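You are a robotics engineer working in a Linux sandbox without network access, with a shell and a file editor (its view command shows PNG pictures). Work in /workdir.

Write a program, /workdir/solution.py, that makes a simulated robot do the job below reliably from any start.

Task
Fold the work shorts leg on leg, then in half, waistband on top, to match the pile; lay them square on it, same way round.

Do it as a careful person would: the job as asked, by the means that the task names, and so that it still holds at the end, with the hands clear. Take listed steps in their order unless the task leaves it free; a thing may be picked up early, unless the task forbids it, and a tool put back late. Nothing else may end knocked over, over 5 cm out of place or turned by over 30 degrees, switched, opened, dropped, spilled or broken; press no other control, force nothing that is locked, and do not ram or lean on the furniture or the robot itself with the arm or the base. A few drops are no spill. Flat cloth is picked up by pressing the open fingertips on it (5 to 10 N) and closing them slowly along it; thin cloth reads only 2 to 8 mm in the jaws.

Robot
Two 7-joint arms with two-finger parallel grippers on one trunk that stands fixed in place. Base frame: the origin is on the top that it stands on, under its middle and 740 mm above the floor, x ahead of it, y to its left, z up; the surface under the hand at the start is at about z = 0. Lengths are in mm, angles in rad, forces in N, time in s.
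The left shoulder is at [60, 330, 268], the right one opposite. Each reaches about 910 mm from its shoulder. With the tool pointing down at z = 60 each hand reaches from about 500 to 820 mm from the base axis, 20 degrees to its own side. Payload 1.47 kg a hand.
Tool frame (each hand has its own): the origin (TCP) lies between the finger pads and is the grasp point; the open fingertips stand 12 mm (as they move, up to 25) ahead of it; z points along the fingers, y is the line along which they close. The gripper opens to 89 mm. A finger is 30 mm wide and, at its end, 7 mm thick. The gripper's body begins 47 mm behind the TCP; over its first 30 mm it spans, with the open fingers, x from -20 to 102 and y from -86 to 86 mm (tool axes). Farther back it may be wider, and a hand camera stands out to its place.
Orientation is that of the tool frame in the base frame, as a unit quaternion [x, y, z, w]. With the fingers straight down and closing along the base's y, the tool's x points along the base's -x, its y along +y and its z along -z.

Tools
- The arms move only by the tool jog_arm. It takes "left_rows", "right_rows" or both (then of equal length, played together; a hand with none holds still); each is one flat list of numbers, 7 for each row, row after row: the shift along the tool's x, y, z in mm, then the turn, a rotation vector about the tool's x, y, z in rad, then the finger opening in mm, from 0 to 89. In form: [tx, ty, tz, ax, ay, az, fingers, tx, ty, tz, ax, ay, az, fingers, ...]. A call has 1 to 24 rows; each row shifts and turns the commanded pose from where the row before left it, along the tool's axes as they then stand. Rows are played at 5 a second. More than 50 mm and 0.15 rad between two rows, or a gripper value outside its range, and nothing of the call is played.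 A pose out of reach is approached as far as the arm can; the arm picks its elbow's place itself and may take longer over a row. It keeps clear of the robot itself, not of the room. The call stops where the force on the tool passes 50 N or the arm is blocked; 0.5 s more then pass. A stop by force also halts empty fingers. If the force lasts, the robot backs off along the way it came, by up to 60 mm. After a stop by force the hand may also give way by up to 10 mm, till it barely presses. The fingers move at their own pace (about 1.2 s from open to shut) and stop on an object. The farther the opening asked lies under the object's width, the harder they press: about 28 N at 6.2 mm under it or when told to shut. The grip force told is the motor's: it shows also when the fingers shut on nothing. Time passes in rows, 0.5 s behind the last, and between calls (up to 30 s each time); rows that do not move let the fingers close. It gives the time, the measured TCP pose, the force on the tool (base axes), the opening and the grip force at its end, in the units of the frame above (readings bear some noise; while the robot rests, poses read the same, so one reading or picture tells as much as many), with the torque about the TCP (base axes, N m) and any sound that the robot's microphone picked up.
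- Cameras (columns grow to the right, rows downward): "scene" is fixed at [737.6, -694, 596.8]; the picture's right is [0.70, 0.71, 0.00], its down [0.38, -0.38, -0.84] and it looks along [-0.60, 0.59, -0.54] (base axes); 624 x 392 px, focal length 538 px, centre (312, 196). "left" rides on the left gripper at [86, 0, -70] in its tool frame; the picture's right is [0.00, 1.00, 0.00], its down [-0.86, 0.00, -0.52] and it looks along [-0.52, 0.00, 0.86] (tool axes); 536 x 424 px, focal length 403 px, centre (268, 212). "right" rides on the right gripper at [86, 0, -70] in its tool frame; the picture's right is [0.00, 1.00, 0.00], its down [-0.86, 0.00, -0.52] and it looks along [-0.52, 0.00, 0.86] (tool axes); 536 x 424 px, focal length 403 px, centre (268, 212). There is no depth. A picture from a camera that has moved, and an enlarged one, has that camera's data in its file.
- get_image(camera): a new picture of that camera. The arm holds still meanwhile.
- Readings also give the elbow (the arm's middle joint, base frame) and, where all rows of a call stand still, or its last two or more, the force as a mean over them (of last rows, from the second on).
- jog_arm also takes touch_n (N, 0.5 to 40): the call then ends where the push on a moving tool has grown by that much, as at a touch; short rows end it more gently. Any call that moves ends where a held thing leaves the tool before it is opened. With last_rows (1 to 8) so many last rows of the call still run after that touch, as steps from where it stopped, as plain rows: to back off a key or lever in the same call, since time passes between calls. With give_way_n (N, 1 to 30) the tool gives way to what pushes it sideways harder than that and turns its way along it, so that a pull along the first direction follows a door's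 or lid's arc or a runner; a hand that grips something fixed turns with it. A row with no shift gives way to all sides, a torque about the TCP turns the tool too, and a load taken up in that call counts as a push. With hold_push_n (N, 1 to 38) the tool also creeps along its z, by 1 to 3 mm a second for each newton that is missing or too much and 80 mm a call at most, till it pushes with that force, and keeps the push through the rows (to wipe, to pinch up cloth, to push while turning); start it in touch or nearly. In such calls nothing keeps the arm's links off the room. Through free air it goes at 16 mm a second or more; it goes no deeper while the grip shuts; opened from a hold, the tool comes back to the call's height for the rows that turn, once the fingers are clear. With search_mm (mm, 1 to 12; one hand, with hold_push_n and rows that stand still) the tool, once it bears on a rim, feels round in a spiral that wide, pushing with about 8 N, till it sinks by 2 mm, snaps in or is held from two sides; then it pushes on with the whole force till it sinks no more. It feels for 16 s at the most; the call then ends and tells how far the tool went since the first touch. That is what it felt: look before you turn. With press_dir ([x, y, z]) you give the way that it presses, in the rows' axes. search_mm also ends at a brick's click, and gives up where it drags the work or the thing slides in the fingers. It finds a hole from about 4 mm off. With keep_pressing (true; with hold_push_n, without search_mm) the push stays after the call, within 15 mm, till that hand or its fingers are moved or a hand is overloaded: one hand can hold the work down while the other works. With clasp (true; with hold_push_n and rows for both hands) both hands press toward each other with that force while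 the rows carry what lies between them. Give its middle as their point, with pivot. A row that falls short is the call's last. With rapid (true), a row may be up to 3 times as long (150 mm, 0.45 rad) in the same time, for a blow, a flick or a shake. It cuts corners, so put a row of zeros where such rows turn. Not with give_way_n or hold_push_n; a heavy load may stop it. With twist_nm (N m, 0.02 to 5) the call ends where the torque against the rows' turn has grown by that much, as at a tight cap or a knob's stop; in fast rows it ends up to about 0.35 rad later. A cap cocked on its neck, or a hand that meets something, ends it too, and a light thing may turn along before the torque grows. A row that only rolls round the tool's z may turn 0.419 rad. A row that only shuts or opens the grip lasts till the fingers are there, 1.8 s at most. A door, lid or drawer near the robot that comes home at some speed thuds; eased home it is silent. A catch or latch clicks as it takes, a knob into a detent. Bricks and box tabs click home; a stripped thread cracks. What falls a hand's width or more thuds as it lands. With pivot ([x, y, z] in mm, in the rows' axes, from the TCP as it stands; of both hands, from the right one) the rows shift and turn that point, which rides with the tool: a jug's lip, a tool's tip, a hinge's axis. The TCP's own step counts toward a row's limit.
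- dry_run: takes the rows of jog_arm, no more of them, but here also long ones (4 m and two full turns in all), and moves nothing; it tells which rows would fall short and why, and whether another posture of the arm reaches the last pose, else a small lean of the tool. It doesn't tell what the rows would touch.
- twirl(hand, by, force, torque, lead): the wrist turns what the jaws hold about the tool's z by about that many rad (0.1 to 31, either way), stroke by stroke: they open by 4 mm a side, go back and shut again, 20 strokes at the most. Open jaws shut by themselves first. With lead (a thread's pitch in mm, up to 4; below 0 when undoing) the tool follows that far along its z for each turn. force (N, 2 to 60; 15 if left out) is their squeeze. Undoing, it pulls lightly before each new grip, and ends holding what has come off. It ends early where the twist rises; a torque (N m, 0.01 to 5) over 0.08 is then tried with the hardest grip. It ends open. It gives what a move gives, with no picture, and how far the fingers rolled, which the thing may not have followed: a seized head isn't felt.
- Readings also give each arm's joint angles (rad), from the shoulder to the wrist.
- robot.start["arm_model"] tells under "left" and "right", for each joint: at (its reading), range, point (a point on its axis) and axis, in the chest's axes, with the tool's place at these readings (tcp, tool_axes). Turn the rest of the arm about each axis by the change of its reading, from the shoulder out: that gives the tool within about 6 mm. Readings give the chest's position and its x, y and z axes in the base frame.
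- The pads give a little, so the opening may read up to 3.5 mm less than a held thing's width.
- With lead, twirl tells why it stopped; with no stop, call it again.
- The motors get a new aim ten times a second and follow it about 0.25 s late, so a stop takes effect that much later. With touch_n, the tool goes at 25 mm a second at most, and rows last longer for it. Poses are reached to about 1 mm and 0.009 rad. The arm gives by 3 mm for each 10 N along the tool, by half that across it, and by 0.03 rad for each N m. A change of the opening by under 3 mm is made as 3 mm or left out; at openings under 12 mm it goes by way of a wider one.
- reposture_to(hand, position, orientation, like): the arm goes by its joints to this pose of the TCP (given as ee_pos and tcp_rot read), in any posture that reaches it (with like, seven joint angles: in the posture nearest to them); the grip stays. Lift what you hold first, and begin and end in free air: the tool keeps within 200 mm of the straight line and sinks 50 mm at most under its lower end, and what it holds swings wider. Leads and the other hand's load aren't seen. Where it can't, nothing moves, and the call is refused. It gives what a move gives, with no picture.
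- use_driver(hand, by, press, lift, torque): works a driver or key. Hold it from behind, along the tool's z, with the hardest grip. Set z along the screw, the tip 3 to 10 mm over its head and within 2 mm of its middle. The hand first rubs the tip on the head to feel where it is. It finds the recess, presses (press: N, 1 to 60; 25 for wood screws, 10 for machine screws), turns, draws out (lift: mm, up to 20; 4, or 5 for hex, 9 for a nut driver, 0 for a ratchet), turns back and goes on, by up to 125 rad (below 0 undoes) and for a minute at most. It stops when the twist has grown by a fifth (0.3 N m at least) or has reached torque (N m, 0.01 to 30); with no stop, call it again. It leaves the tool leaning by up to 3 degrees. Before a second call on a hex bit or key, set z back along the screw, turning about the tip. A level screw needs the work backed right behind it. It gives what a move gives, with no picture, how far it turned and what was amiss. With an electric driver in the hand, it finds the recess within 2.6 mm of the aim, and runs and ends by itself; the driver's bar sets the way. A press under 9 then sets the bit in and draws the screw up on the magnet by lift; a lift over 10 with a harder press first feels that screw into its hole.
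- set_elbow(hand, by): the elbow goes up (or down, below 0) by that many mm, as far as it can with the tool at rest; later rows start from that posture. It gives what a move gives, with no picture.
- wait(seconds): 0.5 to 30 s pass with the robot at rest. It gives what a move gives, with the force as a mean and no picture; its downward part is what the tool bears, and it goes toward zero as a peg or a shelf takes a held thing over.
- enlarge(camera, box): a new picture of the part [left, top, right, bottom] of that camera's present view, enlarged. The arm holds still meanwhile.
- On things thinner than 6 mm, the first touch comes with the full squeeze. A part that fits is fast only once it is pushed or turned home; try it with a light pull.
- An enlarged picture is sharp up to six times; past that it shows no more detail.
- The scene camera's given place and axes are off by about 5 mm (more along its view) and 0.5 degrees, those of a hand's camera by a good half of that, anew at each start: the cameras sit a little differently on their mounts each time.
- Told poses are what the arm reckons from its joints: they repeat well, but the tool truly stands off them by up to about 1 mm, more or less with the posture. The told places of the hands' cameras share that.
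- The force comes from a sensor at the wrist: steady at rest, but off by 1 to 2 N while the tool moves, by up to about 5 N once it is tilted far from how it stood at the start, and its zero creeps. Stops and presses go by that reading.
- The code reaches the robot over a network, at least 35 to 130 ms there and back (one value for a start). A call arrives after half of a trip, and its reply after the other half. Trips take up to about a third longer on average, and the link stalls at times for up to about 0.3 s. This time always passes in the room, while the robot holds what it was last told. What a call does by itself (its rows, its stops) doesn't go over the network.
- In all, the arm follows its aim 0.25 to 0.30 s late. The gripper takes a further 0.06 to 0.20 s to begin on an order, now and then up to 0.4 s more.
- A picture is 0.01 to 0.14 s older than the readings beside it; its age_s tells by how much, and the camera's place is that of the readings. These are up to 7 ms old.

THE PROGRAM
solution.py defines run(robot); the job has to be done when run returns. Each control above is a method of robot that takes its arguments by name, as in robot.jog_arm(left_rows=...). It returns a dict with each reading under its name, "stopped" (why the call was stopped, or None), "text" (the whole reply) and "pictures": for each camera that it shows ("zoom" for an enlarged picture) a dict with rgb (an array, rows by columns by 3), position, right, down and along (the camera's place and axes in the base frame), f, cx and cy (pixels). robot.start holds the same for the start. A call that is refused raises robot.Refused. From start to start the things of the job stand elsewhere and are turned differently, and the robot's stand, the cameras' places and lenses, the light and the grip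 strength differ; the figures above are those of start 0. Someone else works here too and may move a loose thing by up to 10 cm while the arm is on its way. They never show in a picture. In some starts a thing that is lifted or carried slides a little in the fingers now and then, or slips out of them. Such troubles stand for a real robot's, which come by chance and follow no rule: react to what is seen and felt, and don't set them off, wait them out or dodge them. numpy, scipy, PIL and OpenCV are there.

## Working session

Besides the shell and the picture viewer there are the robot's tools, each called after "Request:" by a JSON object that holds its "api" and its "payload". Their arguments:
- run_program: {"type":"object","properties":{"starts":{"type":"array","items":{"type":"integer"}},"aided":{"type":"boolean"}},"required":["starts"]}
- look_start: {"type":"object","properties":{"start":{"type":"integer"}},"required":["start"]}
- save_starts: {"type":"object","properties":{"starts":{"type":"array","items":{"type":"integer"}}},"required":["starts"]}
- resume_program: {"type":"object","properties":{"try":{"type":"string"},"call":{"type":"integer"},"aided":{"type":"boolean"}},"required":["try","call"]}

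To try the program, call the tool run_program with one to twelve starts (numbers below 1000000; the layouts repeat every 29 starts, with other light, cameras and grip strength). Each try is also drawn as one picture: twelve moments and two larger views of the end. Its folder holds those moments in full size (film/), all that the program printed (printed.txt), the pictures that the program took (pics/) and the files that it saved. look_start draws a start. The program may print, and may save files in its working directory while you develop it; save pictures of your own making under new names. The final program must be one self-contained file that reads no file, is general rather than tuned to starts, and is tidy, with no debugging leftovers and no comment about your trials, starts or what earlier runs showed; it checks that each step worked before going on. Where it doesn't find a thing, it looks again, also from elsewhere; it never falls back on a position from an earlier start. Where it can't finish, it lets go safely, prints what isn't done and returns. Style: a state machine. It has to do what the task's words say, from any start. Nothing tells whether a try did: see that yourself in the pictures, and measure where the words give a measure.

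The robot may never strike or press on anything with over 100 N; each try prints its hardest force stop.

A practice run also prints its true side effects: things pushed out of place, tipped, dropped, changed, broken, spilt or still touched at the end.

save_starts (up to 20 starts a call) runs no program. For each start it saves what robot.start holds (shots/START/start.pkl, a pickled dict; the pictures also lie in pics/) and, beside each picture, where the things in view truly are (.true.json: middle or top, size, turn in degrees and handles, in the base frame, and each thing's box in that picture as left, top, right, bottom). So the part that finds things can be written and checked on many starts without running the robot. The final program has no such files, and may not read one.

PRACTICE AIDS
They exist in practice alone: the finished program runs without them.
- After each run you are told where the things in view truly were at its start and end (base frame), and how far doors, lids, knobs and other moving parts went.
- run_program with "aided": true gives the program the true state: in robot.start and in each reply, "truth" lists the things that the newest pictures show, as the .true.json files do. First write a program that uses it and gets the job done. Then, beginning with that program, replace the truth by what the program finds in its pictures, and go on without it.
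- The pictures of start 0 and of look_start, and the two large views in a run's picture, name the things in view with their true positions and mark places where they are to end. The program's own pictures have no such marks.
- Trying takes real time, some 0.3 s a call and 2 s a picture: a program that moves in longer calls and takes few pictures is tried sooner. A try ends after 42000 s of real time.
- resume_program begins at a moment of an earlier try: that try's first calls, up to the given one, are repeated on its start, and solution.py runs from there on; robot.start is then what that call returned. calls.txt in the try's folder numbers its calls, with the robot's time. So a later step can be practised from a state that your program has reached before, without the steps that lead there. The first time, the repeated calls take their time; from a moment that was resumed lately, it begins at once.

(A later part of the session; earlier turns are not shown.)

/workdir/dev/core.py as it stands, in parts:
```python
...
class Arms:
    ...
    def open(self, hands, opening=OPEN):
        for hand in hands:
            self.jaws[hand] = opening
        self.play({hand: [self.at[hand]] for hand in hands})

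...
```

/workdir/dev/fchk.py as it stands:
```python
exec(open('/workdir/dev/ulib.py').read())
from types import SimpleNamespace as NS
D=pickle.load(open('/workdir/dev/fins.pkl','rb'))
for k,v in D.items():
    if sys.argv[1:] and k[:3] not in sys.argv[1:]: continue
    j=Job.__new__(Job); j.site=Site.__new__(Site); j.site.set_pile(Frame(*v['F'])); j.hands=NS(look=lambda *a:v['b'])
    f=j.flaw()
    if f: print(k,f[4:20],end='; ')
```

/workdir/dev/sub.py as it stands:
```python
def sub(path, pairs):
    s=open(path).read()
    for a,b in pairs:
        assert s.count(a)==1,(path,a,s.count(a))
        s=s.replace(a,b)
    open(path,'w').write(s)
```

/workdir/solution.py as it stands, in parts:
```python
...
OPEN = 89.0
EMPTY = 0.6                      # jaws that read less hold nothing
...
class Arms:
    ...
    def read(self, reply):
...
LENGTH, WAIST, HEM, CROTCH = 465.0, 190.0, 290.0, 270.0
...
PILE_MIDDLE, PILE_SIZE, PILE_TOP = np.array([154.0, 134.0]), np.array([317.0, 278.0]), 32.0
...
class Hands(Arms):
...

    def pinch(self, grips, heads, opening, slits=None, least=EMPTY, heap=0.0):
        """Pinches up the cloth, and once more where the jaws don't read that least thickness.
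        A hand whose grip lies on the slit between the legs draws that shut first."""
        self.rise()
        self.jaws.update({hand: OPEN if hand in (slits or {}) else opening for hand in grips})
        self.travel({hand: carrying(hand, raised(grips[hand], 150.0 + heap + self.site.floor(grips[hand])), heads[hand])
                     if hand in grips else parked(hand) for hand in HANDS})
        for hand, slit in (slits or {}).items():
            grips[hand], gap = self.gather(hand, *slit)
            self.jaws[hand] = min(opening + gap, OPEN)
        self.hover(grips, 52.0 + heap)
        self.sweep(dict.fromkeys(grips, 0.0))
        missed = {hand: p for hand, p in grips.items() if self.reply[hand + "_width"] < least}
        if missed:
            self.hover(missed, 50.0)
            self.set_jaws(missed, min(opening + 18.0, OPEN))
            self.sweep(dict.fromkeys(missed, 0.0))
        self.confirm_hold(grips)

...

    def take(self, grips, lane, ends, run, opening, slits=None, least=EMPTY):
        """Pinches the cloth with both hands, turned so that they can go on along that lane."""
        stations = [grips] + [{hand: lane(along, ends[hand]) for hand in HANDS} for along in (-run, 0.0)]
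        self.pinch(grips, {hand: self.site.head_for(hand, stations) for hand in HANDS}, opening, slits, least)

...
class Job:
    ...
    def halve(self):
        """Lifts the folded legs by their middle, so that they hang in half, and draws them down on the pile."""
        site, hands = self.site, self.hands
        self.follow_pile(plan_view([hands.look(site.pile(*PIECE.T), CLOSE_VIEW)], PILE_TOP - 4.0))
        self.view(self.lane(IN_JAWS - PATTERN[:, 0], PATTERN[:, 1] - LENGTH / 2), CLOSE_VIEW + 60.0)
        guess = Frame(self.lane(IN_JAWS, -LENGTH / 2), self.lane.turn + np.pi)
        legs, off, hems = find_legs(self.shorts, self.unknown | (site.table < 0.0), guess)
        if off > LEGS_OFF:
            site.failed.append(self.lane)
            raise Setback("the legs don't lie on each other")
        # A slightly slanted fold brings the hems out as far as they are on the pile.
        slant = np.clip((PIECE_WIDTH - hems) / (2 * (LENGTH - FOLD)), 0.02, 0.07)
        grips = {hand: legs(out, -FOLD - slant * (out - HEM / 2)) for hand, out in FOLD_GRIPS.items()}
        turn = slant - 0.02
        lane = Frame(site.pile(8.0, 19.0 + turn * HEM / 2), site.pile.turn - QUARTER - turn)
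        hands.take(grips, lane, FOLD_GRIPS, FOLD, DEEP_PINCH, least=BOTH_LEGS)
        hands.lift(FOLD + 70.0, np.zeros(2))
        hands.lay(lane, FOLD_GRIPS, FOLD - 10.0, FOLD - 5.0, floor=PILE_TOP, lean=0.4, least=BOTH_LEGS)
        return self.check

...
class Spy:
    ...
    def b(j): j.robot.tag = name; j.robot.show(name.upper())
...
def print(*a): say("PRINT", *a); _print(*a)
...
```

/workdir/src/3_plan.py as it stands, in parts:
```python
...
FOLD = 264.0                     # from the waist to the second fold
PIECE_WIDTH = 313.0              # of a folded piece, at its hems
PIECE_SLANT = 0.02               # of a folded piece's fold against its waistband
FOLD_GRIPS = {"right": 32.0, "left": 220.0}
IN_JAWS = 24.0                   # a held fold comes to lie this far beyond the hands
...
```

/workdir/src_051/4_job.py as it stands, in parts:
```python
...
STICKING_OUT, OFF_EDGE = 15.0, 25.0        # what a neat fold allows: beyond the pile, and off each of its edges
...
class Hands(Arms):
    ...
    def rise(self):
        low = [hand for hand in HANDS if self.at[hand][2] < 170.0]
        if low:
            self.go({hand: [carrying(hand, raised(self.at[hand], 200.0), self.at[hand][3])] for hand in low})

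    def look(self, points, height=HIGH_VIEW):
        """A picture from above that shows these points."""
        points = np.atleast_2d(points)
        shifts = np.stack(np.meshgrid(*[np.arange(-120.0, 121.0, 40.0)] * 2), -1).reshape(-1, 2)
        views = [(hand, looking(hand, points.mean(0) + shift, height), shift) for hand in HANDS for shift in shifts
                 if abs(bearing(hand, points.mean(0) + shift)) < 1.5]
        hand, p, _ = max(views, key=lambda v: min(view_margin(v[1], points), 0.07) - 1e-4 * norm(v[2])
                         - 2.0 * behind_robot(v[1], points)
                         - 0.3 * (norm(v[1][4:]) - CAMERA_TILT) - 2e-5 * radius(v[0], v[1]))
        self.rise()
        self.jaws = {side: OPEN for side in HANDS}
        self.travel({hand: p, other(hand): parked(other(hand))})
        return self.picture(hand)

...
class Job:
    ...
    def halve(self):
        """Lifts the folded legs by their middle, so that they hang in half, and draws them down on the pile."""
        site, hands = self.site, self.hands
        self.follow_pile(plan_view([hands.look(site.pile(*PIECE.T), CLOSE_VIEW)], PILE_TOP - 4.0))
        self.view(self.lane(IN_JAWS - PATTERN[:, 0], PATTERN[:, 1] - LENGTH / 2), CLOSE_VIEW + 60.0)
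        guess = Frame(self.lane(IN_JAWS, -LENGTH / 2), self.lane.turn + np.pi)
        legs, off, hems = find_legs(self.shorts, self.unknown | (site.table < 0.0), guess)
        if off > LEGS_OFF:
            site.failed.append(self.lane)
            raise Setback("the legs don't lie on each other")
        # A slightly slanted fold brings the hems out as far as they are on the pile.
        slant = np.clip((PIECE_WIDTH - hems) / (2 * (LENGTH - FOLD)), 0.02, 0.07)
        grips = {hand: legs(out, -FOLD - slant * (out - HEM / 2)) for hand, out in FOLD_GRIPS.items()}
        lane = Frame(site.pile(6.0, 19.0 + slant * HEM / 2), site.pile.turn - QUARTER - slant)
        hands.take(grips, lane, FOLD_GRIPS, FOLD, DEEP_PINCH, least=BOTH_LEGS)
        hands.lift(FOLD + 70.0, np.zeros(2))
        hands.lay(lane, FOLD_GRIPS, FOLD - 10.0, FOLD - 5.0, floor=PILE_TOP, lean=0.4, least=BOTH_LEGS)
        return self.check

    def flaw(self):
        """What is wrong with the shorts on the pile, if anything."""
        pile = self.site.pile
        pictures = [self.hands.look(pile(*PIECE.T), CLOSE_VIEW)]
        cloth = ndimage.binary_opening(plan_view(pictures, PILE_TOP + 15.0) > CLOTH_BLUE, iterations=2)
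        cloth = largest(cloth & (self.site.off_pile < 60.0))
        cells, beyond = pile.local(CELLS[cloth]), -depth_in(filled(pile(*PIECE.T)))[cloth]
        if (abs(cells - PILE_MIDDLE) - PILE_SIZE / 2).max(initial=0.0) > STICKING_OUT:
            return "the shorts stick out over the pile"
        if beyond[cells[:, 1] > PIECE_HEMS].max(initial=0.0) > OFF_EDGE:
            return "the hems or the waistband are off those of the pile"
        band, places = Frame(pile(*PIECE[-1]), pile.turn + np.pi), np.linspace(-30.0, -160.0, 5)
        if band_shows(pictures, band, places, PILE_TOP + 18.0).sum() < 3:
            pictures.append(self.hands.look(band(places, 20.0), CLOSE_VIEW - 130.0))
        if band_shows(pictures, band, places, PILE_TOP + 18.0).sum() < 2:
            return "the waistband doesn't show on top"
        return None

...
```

View /workdir/dev/a.png

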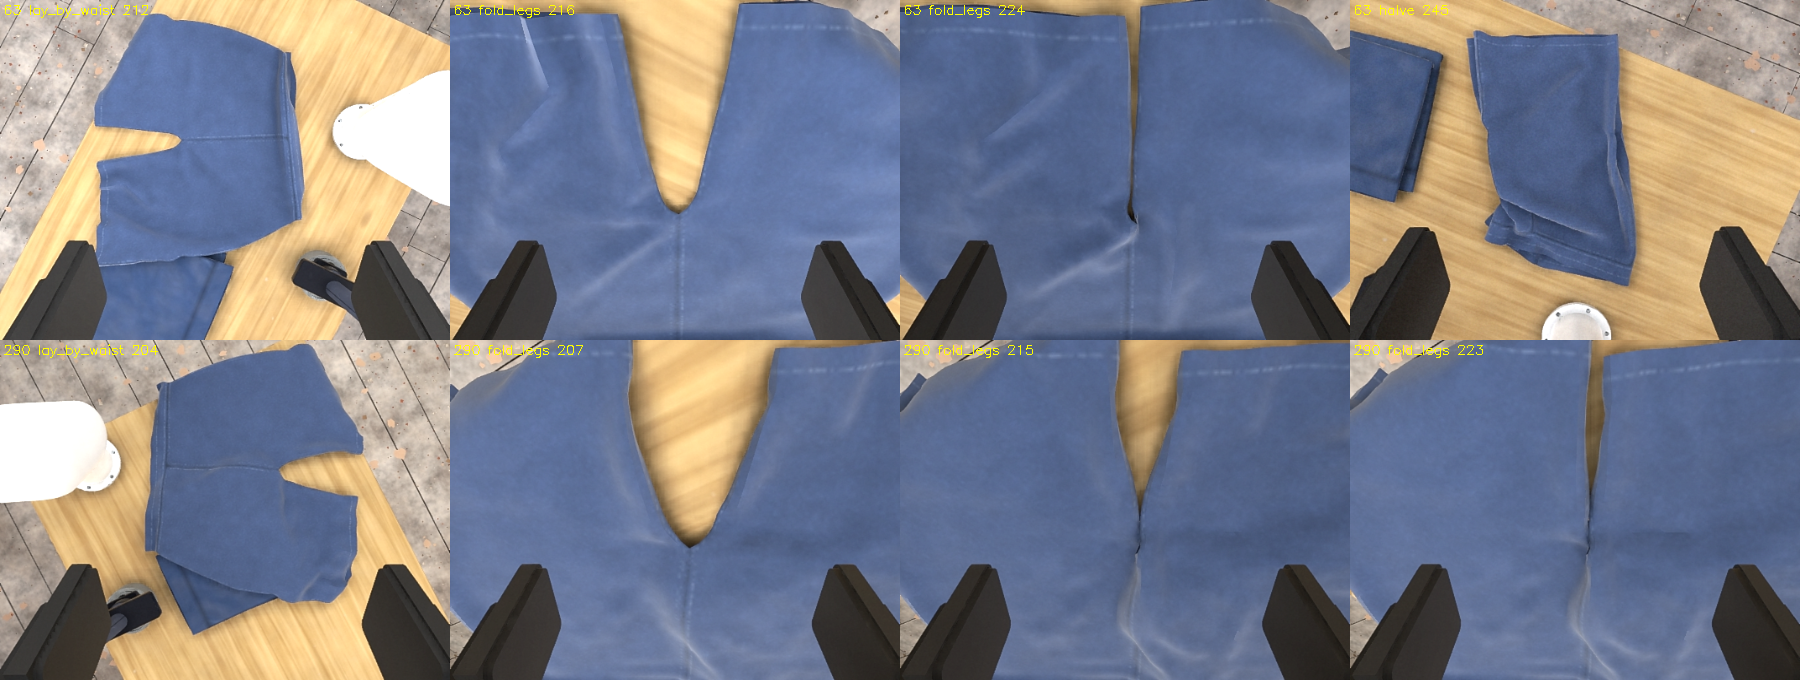

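```bash
cd /workdir && python3 - <<'E'
exec(open('dev/sub.py').read())
sub('src/4_job.py',[
("def pinch(self, grips, heads, opening, slits=None,","def pinch(self, grips, heads, opening, slits=(),"),
("opening, slits=None, least=EMPTY):","opening, slits=(), least=EMPTY):"),
('''        self.rise()
        self.jaws.update({hand: OPEN if hand in (slits or {}) else opening for hand in grips})
''','''        grips, slits = dict(grips), dict(slits)
        self.rise()
        self.jaws.update({hand: OPEN if hand in slits else opening for hand in grips})
'''),
("in (slits or {}).items():","in slits.items():"),
('''        if (abs(cells - PILE_MIDDLE) - PILE_SIZE / 2).max(initial=0.0) > STICKING_OUT:
''','''        over = np.array([(side * (cells - PILE_MIDDLE)).max(0, initial=0.0) for side in (1, -1)]) - PILE_SIZE / 2
        if over.max() > STICKING_OUT or over.sum(0).max() > OFF_EDGE:
'''),
("        turn = slant - 0.02\n","        turn = slant - PIECE_SLANT\n"),
("(2 * (LENGTH - FOLD)), 0.02, 0.07)","(2 * (LENGTH - FOLD)), PIECE_SLANT, 0.07)"),
])
sub('src/3_plan.py',[("FOLD_GRIPS = {","PIECE_SLANT = 0.02               # of a folded piece's fold against its waistband\nFOLD_GRIPS = {")])
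E
python3 dev/fchk.py 048 051; echo; dev/mk.sh final; awk 'length>125' solution.py; python3 - <<'E'
import ast,re,collections
s=open('/workdir/solution.py').read(); t=ast.parse(s)
names=[n.name for n in ast.walk(t) if isinstance(n,(ast.FunctionDef,ast.ClassDef))]+re.findall(r'\b[A-Z][A-Z_]{2,}\b',s)
print('unused:',[n for n in set(names) if len(re.findall(r'\b'+n+r'\b',s))<2])
print(re.findall(r'open\(|pickle|truth|say\(|TODO',s))
E
sed -n '/def hover/,/def pair/p;/def halve/,/def recover/p' solution.py
```

```text
048_1000 hems or the wais; 048_1025 hems or the wais; 048_1045 hems or the wais; 048_1050 hems or the wais; 051_2000a hems or the wais; 051_2003a hems or the wais; 051_2013a shorts stick out; 
1319 solution.py
unused: ['BORDER_CONSTANT', 'TCP', 'INTER_LINEAR', '__call__']
[]
    def hover(self, places, z):
        self.must({hand: [carrying(hand, raised(p, z + self.site.floor(p)), self.at[hand][3])]
                   for hand, p in places.items()})

    def gather(self, hand, waist, first):
        """Draws the legs together, as near their hems as the jaws span the slit, till it is seen to be shut there.
        Gives the grip at the hems and the gap that is left."""
        slit = first
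        for stroke in range(STROKES + 1):
            self.hover({hand: waist(first[-1, 0], first[-1, 2] - 75.0) + 30.0 * unit(self.at[hand][3])}, 190.0)
            slit = follow_slit(self.picture(hand), waist, first, slit)
            spanned = slit[slit[:, 1] < OPEN - 26.0]
            if slit[-1, 1] < 16.0 or stroke == STROKES or not len(spanned):
                return waist(slit[-1, 0], slit[-1, 2]), slit[-1, 1]
            out, width, down = spanned[-1]
            self.hover({hand: waist(out, down)}, 50.0)
            self.sweep({hand: OPEN - max(width - 4.0, 10.0)})
            self.hover({hand: waist(out, down)}, 50.0)
            self.set_jaws([hand], OPEN)
            slit[:, 1] = lack(width, slit[:, 1])

    def pinch(self, grips, heads, opening, slits=(), least=EMPTY, heap=0.0):
        """Pinches up the cloth, and once more where the jaws don't read that least thickness.
        A hand whose grip lies on the slit between the legs draws that shut first."""
        grips, slits = dict(grips), dict(slits)
        self.rise()
        self.jaws.update({hand: OPEN if hand in slits else opening for hand in grips})
        self.travel({hand: carrying(hand, raised(grips[hand], 150.0 + heap + self.site.floor(grips[hand])), heads[hand])
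                     if hand in grips else parked(hand) for hand in HANDS})
        for hand, slit in slits.items():
            grips[hand], gap = self.gather(hand, *slit)
            self.jaws[hand] = min(opening + gap, OPEN)
        self.hover(grips, 52.0 + heap)
        self.sweep(dict.fromkeys(grips, 0.0))
        missed = {hand: p for hand, p in grips.items() if self.reply[hand + "_width"] < least}
        if missed:
            self.hover(missed, 50.0)
            self.set_jaws(missed, min(opening + 18.0, OPEN))
            self.sweep(dict.fromkeys(missed, 0.0))
        self.confirm_hold(grips)

    def pair(self, middle, turn, span, z, wish=(0.0, 0.0)):
    def halve(self):
        """Lifts the folded legs by their middle, so that they hang in half, and draws them down on the pile."""
        site, hands = self.site, self.hands
        self.follow_pile(plan_view([hands.look(site.pile(*PIECE.T), CLOSE_VIEW)], PILE_TOP - 4.0))
        self.view(self.lane(IN_JAWS - PATTERN[:, 0], PATTERN[:, 1] - LENGTH / 2), CLOSE_VIEW + 60.0)
        guess = Frame(self.lane(IN_JAWS, -LENGTH / 2), self.lane.turn + np.pi)
        legs, off, hems = find_legs(self.shorts, self.unknown | (site.table < 0.0), guess)
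        if off > LEGS_OFF:
            site.failed.append(self.lane)
            raise Setback("the legs don't lie on each other")
        # A slightly slanted fold brings the hems out as far as they are on the pile.
        slant = np.clip((PIECE_WIDTH - hems) / (2 * (LENGTH - FOLD)), PIECE_SLANT, 0.07)
        grips = {hand: legs(out, -FOLD - slant * (out - HEM / 2)) for hand, out in FOLD_GRIPS.items()}
        turn = slant - PIECE_SLANT
        lane = Frame(site.pile(8.0, 19.0 + turn * HEM / 2), site.pile.turn - QUARTER - turn)
        hands.take(grips, lane, FOLD_GRIPS, FOLD, DEEP_PINCH, least=BOTH_LEGS)
        hands.lift(FOLD + 70.0, np.zeros(2))
        hands.lay(lane, FOLD_GRIPS, FOLD - 10.0, FOLD - 5.0, floor=PILE_TOP, lean=0.4, least=BOTH_LEGS)
        return self.check

    def flaw(self):
        """What is wrong with the shorts on the pile, if anything."""
        pile = self.site.pile
        pictures = [self.hands.look(pile(*PIECE.T), CLOSE_VIEW)]
        cloth = ndimage.binary_opening(plan_view(pictures, PILE_TOP + 15.0) > CLOTH_BLUE, iterations=2)
        cloth = largest(cloth & (self.site.off_pile < 60.0))
        cells, beyond = pile.local(CELLS[cloth]), -depth_in(filled(pile(*PIECE.T)))[cloth]
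        over = np.array([(side * (cells - PILE_MIDDLE)).max(0, initial=0.0) for side in (1, -1)]) - PILE_SIZE / 2
        if over.max() > STICKING_OUT or over.sum(0).max() > OFF_EDGE:
            return "the shorts stick out over the pile"
        if beyond[cells[:, 1] > PIECE_HEMS].max(initial=0.0) > OFF_EDGE:
            return "the hems or the waistband are off those of the pile"
        band, places = Frame(pile(*PIECE[-1]), pile.turn + np.pi), np.linspace(-30.0, -160.0, 5)
        if band_shows(pictures, band, places, PILE_TOP + 18.0).sum() < 3:
            pictures.append(self.hands.look(band(places, 20.0), CLOSE_VIEW - 130.0))
        if band_shows(pictures, band, places, PILE_TOP + 18.0).sum() < 2:
            return "the waistband doesn't show on top"
        return None

    def check(self):
        """Takes the shorts off the pile again unless they lie square on it, with their waistband where the pile's is."""
        self.flaws.append(self.flaw())
        if not self.flaws[-1] or len(self.flaws) >= self.FOLDS or self.hands.reply["clock"] > self.LATEST_FOLD:
            return self.finish
        print("check: " + self.flaws[-1])
        self.visits.clear()
        self.shorts[:] = False
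        return self.pick

    def finish(self):
        with suppress(Setback, self.robot.Refused):
            self.hands.put_down()
        print("Not done: %s." % self.flaws[-1] if self.flaws[-1] else "Done: the shorts lie folded on the pile.")

    def recover(self):
```

```bash
cd /workdir && ls && cp -r src src_054; cp solution.py solution_054.py; wc -l solution.py; python3 -c "import ast;ast.parse(open('solution.py').read())"; ls runs | tail -20
```

```text
dev
pics
runs
shots
solution.py
solution_048.py
solution_051.py
src
src_037
src_038
src_048
src_051
start0
1319 solution.py
051_start2013
051_start2018
051_start2019
051_start2021
051_start2023
051_start2027
052_start0
052_start12
052_start22
052_start26
052_start28
052_start9
053_start2000
053_start2003
053_start2013
053_start290
053_start41
053_start57
053_start63
053_start70
```

```bash
cd /workdir && sed -n 1,420p solution.py
```

```text
"""Folds the work shorts leg on leg, then in half, and lays them square on the pile.

Every step looks from above, pinches the cloth, lets it hang and draws it down flat.
Lengths are in mm and angles in rad, in the base frame.
"""
from collections import Counter
from contextlib import suppress

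import cv2
import numpy as np
from scipy import ndimage
from scipy.spatial.transform import Rotation

HANDS = ("left", "right")
SIDE = {"left": 1.0, "right": -1.0}
SHOULDER = {"left": np.array([60.0, 330.0, 268.0]), "right": np.array([60.0, -330.0, 268.0])}
UPPER_ARM, FOREARM, HAND_LENGTH, WRIST_OFFSET = 298.0, 351.0, 246.0, 76.0
CAMERA_AT = np.array([86.0, 0.0, -70.0])
CAMERA_TILT = 0.544
OPEN = 89.0
EMPTY = 0.6                      # jaws that read less hold nothing
SWING_ROWS = 6                   # speeding up over one swing of the hanging cloth leaves it still
QUARTER = np.pi / 2
LEANS = np.stack(np.meshgrid(*[np.arange(-1.4, 1.41, 0.04)] * 2), -1).reshape(-1, 2)
LEANS = LEANS[np.hypot(*LEANS.T) < 1.41]


class Setback(Exception):
    """A step did not work; the job goes on from the state that the shorts are in."""


def unit(angle):
    return np.stack([np.cos(angle), np.sin(angle)], -1)


def angle_of(v):
    return np.arctan2(v[..., 1], v[..., 0])


def wrap(angle, period=2 * np.pi):
    return (angle + period / 2) % period - period / 2


def norm(v):
    return np.linalg.norm(v, axis=-1)


def lack(value, least):
    return np.maximum(least - value, 0.0)


def raised(points, z):
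    points = np.asarray(points, float)[..., :2]
    return np.concatenate([points, np.broadcast_to(z, points.shape[:-1])[..., None]], -1)


def other(hand):
    return HANDS[1 - HANDS.index(hand)]


# ---------------------------------------------------------------- poses

def pose(point, head, lean=(0.0, 0.0)):
    """A hand's pose: TCP, bearing of the camera's side, and lean of the fingers from plumb."""
    return np.array([*point, head, *lean], float)


def axes_of(p):
    lean = Rotation.from_rotvec([p[5], -p[4], 0.0])
    return (lean * Rotation.from_rotvec([0.0, 0.0, p[3]])).as_matrix() @ np.diag([1.0, -1.0, -1.0])


def bearing(hand, point):
    return angle_of(np.asarray(point)[..., :2] - SHOULDER[hand][:2])


def radius(hand, point):
    return norm(np.asarray(point)[..., :2] - SHOULDER[hand][:2])


def wrist(hand, point, lean):
    """The back of the hand and the forearm's end, from the shoulder."""
    size = norm(lean)
    fingers = raised(lean * np.sinc(size / np.pi)[..., None], -np.cos(size))
    back = point - SHOULDER[hand] - HAND_LENGTH * fingers
    aside = back - np.sum(back * fingers, -1, keepdims=True) * fingers
    return back, back - WRIST_OFFSET * aside / (norm(aside)[..., None] + 1e-6)


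def stretch(hand, point, lean):
    return norm(wrist(hand, point, lean)[1])


def skeleton(hand, point, lean):
    """Points along the arm, with its elbow up."""
    back, end = wrist(hand, point, lean)
    far = np.clip(norm(end), 100.0, UPPER_ARM + FOREARM - 1.0)
    rise = np.arctan2(end[..., 2], norm(end[..., :2]))
    rise = rise + np.arccos((far ** 2 + UPPER_ARM ** 2 - FOREARM ** 2) / (2 * far * UPPER_ARM))
    elbow = UPPER_ARM * raised(unit(angle_of(end)) * np.cos(rise)[..., None], np.sin(rise))
    joints = [0 * end, elbow, end, back, point - SHOULDER[hand]]
    parts = [a + (b - a) * s for a, b, n in zip(joints, joints[1:], (4, 6, 1, 4)) for s in np.arange(1, n + 1) / n]
    return np.stack(parts, -2) + SHOULDER[hand]


def clearance(left, right, leans=(np.zeros(2), np.zeros(2))):
    """The least distance between the two arms' middle lines."""
    a, b = skeleton("left", left, leans[0]), skeleton("right", right, leans[1])
    return norm(a[..., :, None, :] - b[..., None, :, :]).min((-1, -2))


def carrying(hand, point, head, wish=(0.0, 0.0)):
    """The pose at point whose lean is nearest to wish among those that keep the arm bent and the hand off the robot."""
    leans, point = np.vstack([wish, LEANS]), np.asarray(point, float)
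    back, end = wrist(hand, point, leans)
    body = np.linspace(point, back + SHOULDER[hand], 4)[1:]
    near = (lack(norm(body - SHOULDER[hand]), 172.0)
            + lack(norm(body - SHOULDER[other(hand)]), 220.0 if point[2] > 70.0 else 180.0))
    cost = norm(leans - wish) + 0.03 * (lack(626.0, norm(end)) + lack(norm(end), 165.0)) + 0.08 * near.max(0)
    return pose(point, head, leans[np.argmin(cost)])


def looking(hand, target, height):
    """The pose whose camera looks down on target from that height."""
    head, far = bearing(hand, target), radius(hand, target)
    for out in np.arange(max(far, 300.0), 240.0, -15.0):
        p = pose((0, 0, 0), head, unit(head) * (CAMERA_TILT + np.arctan2(max(far - out, 0.0), height)))
        p[:3] = raised(SHOULDER[hand][:2] + unit(head) * out, height) - axes_of(p) @ CAMERA_AT
        if stretch(hand, p[:3], p[4:]) < 610.0:
            break
    return p


def facing(hand, point, back, swing=0.0):
    """The pose whose camera, under the fingers, looks level at point from the hand's own side."""
    course = -SIDE[hand] * (1.8 + swing)
    p = pose((0, 0, 0), course + SIDE[hand] * np.pi, unit(course) * (QUARTER - CAMERA_TILT))
    p[:3] = point - raised(unit(course) * back, 0.0) - axes_of(p) @ CAMERA_AT
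    return p


def parked(hand):
    return pose((250.0, SIDE[hand] * 610.0, 330.0), SIDE[hand] * 0.7)


def moved(p, shift):
    return p + np.append(shift, np.zeros(3))


def arc(hand, start, goal):
    """Poses from start to goal, swinging round the hand's shoulder."""
    way = np.linspace(start, goal, 7)
    swing = np.linspace(bearing(hand, start), bearing(hand, goal), 7)
    out = np.linspace(radius(hand, start), radius(hand, goal), 7)
    way[:, :2] = SHOULDER[hand][:2] + out[:, None] * unit(swing)
    way[1:-1] = [carrying(hand, p[:3], p[3], p[4:]) for p in way[1:-1]]
    return way


# ---------------------------------------------------------------- arms

class Arms:
    """Moves the hands through poses, and minds what they hold."""

    def __init__(self, robot):
        self.robot = robot
        self.at, self.jaws, self.holding, self.stuck = {}, {}, set(), set()
        for hand in HANDS:
            roll = SIDE[hand] * robot.start[hand + "_joint angles"][6]
            self.at[hand] = pose((0, 0, 0), bearing(hand, robot.start[hand + "_ee_pos"]) + roll)
            self.jaws[hand] = OPEN
        self.read(robot.start)

    def read(self, reply):
        self.reply = reply
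        for hand in HANDS:
            axes = Rotation.from_quat(reply[hand + "_tcp_rot"]).as_matrix()
            lean = unit(angle_of(axes[:, 2])) * np.arctan2(norm(axes[:2, 2]), -axes[2, 2])
            plumb = Rotation.from_rotvec([lean[1], -lean[0], 0.0]).as_matrix().T @ axes
            head = self.at[hand][3]
            self.at[hand] = pose(reply[hand + "_ee_pos"], head + wrap(angle_of(plumb[:, 0]) - head), lean)
        lost = {hand for hand in self.holding if reply[hand + "_width"] < EMPTY}
        if lost:
            self.holding -= lost
            raise Setback("the cloth left the %s hand" % " and the ".join(sorted(lost)))

    @staticmethod
    def rows(start, poses, jaws):
        rows = []
        for p, opening in zip(poses, jaws):
            back = axes_of(start).T
            rows += [*back @ (p[:3] - start[:3]), *Rotation.from_matrix(back @ axes_of(p)).as_rotvec(), opening]
            start = p
        return [round(float(v), 5) for v in rows]

    def steps(self, ways, step):
        """Cuts ways, whose k-th poses are passed together, into rows."""
        tracks = {hand: np.vstack([self.at[hand], way]) for hand, way in ways.items()}
        legs = [np.diff(track, axis=0) for track in tracks.values()]
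        cost = np.max([np.maximum(norm(d[:, :3]) / step, (abs(d[:, 3]) + norm(d[:, 4:])) / 0.145) for d in legs], 0)
        clock = np.append(0.0, np.cumsum(cost + 1e-6))
        speeds = np.ones(int(np.ceil(clock[-1])))
        if self.holding and len(speeds) > 3 and step > 20.0:
            speeds = np.convolve(speeds, np.ones(SWING_ROWS))
        ticks = clock[-1] * np.cumsum(speeds) / speeds.sum()
        return {hand: np.stack([np.interp(ticks, clock, c) for c in track.T], 1) for hand, track in tracks.items()}

    def play(self, paths, jaws=None, **options):
        """Plays the rows; tells whether all of them ran."""
        for first in range(0, len(next(iter(paths.values()))), 24):
            rows = {}
            for hand, path in paths.items():
                part = path[first:first + 24]
                start = path[first - 1] if first else self.at[hand]
                rows[hand + "_rows"] = self.rows(start, part, jaws[hand] if jaws else [self.jaws[hand]] * len(part))
            heads = {hand: self.at[hand][3] for hand in paths}
            reply = self.robot.jog_arm(**rows, **options)
            ran = not reply["stopped"] and "out of reach" not in reply["text"]
            for hand, path in paths.items():
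                goal = path[first:first + 24][-1][3]
                self.at[hand][3] = goal if ran else (goal + heads[hand]) / 2
            self.read(reply)
            if not ran:
                return False
        return True

    def go(self, ways, step=47.0, **options):
        return self.play(self.steps(ways, step), **options)

    def must(self, ways, step=47.0):
        """Goes the whole way, passing over rows that fall only a little short."""
        for skip in (10.0, 30.0, 60.0, 90.0, 0.0):
            paths = self.steps(ways, step)
            if self.play(paths):
                return
            off = np.max([norm(path[:, :3] - self.at[hand][:3]) for hand, path in paths.items()], 0)
            onward = np.argmin(off)
            # Cloth that only lay against the fingers also stops a call as it leaves them.
            if "left the tool" not in (self.reply["stopped"] or ""):
                if off[-1] < 25.0:
                    return
                if off.min() > 30.0 or self.reply["stopped"]:
                    break
                onward = min(onward + max(np.sum(off[onward:] < off[onward] + skip), 2), len(off) - 1)
            ways = {hand: path[onward:] for hand, path in paths.items()}
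        self.stuck |= set(ways)
        raise Setback("a hand did not get to its place")

    def travel(self, goals):
        """Takes the hands to their goals: together, or in turn where they would meet."""
        for hand in set(goals) - self.holding:
            self.unwind(hand, parked(hand))
        ways = {hand: arc(hand, self.at[hand], goals.get(hand, self.at[hand])) for hand in HANDS}
        plans = [ways] + [{hand: np.pad(way, ((0, 6) if hand == first else (6, 0), (0, 0)), "edge")
                           for hand, way in ways.items()} for first in HANDS]

        def room(plan):
            left, right = plan["left"][1:-1], plan["right"][1:-1]
            return min(clearance(left[:, :3], right[:, :3], (left[:, 4:], right[:, 4:])).min(), 215.0)

        plan = max(plans, key=room)
        self.must({hand: plan[hand] for hand in goals})

    def unwind(self, hand, p):
        """Takes an arm to pose p by its joints if it is stuck, its shoulder is twisted or its wrist has flipped."""
        joints = self.reply[hand + "_joint angles"]
        twisted = abs(joints[0] + SIDE[hand] * bearing(hand, self.at[hand])) > 1.2
        flipped = abs(joints[4]) > 1.6 or joints[5] < 0.0
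        if not (twisted or flipped or hand in self.stuck) or self.at[hand][2] < 90.0:
            return
        like = [-SIDE[hand] * bearing(hand, p), -0.4, 0.0, 2.1, 0.0, 1.4, SIDE[hand] * (p[3] - bearing(hand, p))]
        with suppress(self.robot.Refused):
            reply = self.robot.reposture_to(hand=hand, position=p[:3].tolist(), like=[float(v) for v in like],
                                            orientation=Rotation.from_matrix(axes_of(p)).as_quat().tolist())
            self.at[hand] = p
            self.stuck.discard(hand)
            self.read(reply)

    def wait(self, seconds):
        self.read(self.robot.wait(seconds=seconds))

    def set_jaws(self, hands, opening):
        self.holding -= set(hands)
        self.jaws.update({hand: opening for hand in hands})
        self.play({hand: [self.at[hand]] for hand in hands})

    def confirm_hold(self, hands):
        self.holding |= set(hands)
        self.read(self.reply)

    def confirm_layers(self, least):
        if min(self.reply[hand + "_width"] for hand in HANDS) < least:
            raise Setback("a layer of the cloth is not in the jaws")

    def span(self):
        return self.at["left"][:3] - self.at["right"][:3]

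    def tension(self):
        pull = np.subtract(self.reply["right_wrist_force"], self.reply["left_wrist_force"])
        return pull @ self.span() / norm(self.span()) / 2


# ---------------------------------------------------------------- sight

CELL = 2.0
CORNER = np.array([-100.0, -900.0])
CELLS = CORNER + CELL * np.stack(np.meshgrid(np.arange(550), np.arange(950), indexing="ij"), -1)
CLOTH_BLUE, WOOD_BLUE = -0.33, -0.88

# One side of the flat shorts: out from the centre seam, and down from the waist.
LENGTH, WAIST, HEM, CROTCH = 465.0, 190.0, 290.0, 270.0
PATTERN = np.array([(0, 0), (WAIST, 8), (WAIST, 44), (209, 68), (245, 150), (271, CROTCH),
                    (HEM, LENGTH), (26, LENGTH - 4), (0, CROTCH)], float)
INSET, SEAM_INSET = 22.0, 60.0     # of the grips from the waist's edge: at its corners and in its middle
STITCHES = (10, 29)                # of the waistband's light lines from its edge
# A piece of the pile: out from its straight side, and from its fold toward its waistband.
PIECE = np.array([(0, 0), (272, 0), (HEM, 40), (HEM, 197), (211, 197), (WAIST, 224), (WAIST, 264), (0, 264)], float)
PIECE_HEMS = PIECE[3, 1]
PILE_MIDDLE, PILE_SIZE, PILE_TOP = np.array([154.0, 134.0]), np.array([317.0, 278.0]), 32.0


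class Frame:
    """A place and a turn on the table, or an array of them."""

    def __init__(self, origin, turn):
        self.origin, self.turn = np.asarray(origin, float), turn

    def __call__(self, x, y):
        x, y = np.asarray(x, float)[..., None], np.asarray(y, float)[..., None]
        return self.origin + x * unit(self.turn) + y * unit(self.turn + QUARTER)

    def local(self, points):
        d = np.asarray(points)[..., :2] - self.origin
        return np.stack([d @ unit(self.turn), d @ unit(self.turn + QUARTER)], -1)


def project(picture, points):
    d = np.asarray(points, float) - picture["position"]
    depth = np.maximum(d @ picture["along"], 1.0)
    return np.stack([picture["cx"] + picture["f"] * (d @ picture["right"]) / depth,
                     picture["cy"] + picture["f"] * (d @ picture["down"]) / depth], -1)


def sample(image, picture, points):
    """The image's values at these points; NaN where the picture doesn't show them."""
    pixels = project(picture, points).astype(np.float32)
    return cv2.remap(image, pixels[..., 0], pixels[..., 1], cv2.INTER_LINEAR,
                     borderMode=cv2.BORDER_CONSTANT, borderValue=np.nan)


def slopes(picture):
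    rows, columns = np.indices(picture["rgb"].shape[:2])
    return (columns - picture["cx"]) / picture["f"], (rows - picture["cy"]) / picture["f"]


def colours(picture):
    """Log of blue over red, and brightness."""
    rgb = cv2.GaussianBlur(picture["rgb"][:, :, :3].astype(np.float32), (0, 0), 0.7) + 4.0
    return np.log(rgb[..., 2] / rgb[..., 0]), rgb[..., 1]


def cloth_tint(picture):
    """How blue this camera sees the cloth from above; None where it shows too little of it."""
    blue, _ = colours(picture)
    return float(np.median(blue[blue > 0.15])) if picture["along"][2] < -0.7 and (blue > 0.15).sum() > 4000 else None


def blueness(picture):
    """Blue over red, counted from the cloth's own; NaN where the open fingers stand."""
    across, down = slopes(picture)
    return np.where((down > 0.15) & (abs(across) > 0.29), np.nan, colours(picture)[0] - picture["tint"]).astype(np.float32)


def view_margin(p, points):
    """How far, as a slope, the points stay inside the free part of the picture from the hand's pose p."""
    d = (raised(points, 0.0) - p[:3]) @ axes_of(p) - CAMERA_AT
    sin, cos = np.sin(CAMERA_TILT), np.cos(CAMERA_TILT)
    depth = d @ (-sin, 0.0, cos)
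    across, down = abs(d[:, 1]) / depth, d @ (-cos, 0.0, -sin) / depth
    return np.minimum.reduce([0.64 - across, 0.5 - abs(down), np.maximum(0.15 - down, 0.29 - across)]).min()


def behind_robot(p, points):
    """The share of the points that an arm's base hides from the hand's camera at pose p."""
    eye = p[:3] + axes_of(p) @ CAMERA_AT
    return np.mean([radius(hand, points + (eye[:2] - points) * z / eye[2]) < wide
                    for hand in HANDS for z, wide in ((170.0, 90.0), (320.0, 135.0))])


def plan_view(pictures, z):
    """Blueness over the table's cells."""
    return np.fmax.reduce([sample(blueness(p), p, raised(CELLS, z)) for p in pictures])


def largest(mask):
    labels, count = ndimage.label(mask)
    return labels == 1 + np.argmax(np.bincount(labels.ravel())[1:]) if count else mask


def depth_in(mask):
    """How far each cell lies inside the mask; below zero outside it."""
    inner, outer = (cv2.distanceTransform(m.astype(np.uint8), cv2.DIST_L2, 5) for m in (mask, ~mask))
    return CELL * np.where(mask, np.minimum(inner, 1e3) - 0.5, 0.5 - np.minimum(outer, 1e3))


def lookup(field, points):
    index = np.moveaxis((np.asarray(points)[..., :2] - CORNER) / CELL, -1, 0)
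    return ndimage.map_coordinates(field, index.reshape(2, -1), order=1, mode="nearest").reshape(index.shape[1:])


def filled(polygon):
    corners = np.round((polygon - CORNER) / CELL * 16)[:, ::-1].astype(np.int32)
    return cv2.fillPoly(np.zeros(CELLS.shape[:2], np.uint8), [corners], 1, shift=4) > 0


def hull(mask):
    return filled(cv2.convexHull(CELLS[mask].astype(np.float32))[:, 0])


def outline(polygon, spacing=8.0):
```

```bash
cd /workdir && cmp solution.py solution_054.py && ls src_054; nproc; for r in 048 051 053; do echo $r; ls -ld --time-style=full-iso runs/${r}_* | awk '{print substr($7,1,8), $9}' | sort | tr '\n' ' '; echo; done
```

```text
1_arms.py
2_sight.py
3_plan.py
4_job.py
2
048
17:06:27 runs/048_start1055 17:06:42 runs/048_start1020 17:07:04 runs/048_start1050 17:09:45 runs/048_start1045 17:09:46 runs/048_start1025 17:09:55 runs/048_start1015 17:11:47 runs/048_start1005 17:15:08 runs/048_start1030 17:19:00 runs/048_start1040 17:21:43 runs/048_start1010 17:26:44 runs/048_start1000 17:30:39 runs/048_start1035 
051
18:45:09 runs/051_start2018 18:48:19 runs/051_start2021 18:49:20 runs/051_start2008 18:51:53 runs/051_start2019 18:56:39 runs/051_start2009 18:57:17 runs/051_start2027 18:57:20 runs/051_start2010 18:59:50 runs/051_start2004 19:06:21 runs/051_start2023 19:26:13 runs/051_start2003 22:17:53 runs/051_start2000 23:23:25 runs/051_start2013 
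053
00:10:27 runs/053_start57 00:11:07 runs/053_start2003 00:11:49 runs/053_start70 00:14:05 runs/053_start41 00:14:13 runs/053_start2013 00:27:13 runs/053_start2000 00:54:35 runs/053_start63 00:54:53 runs/053_start290 
```

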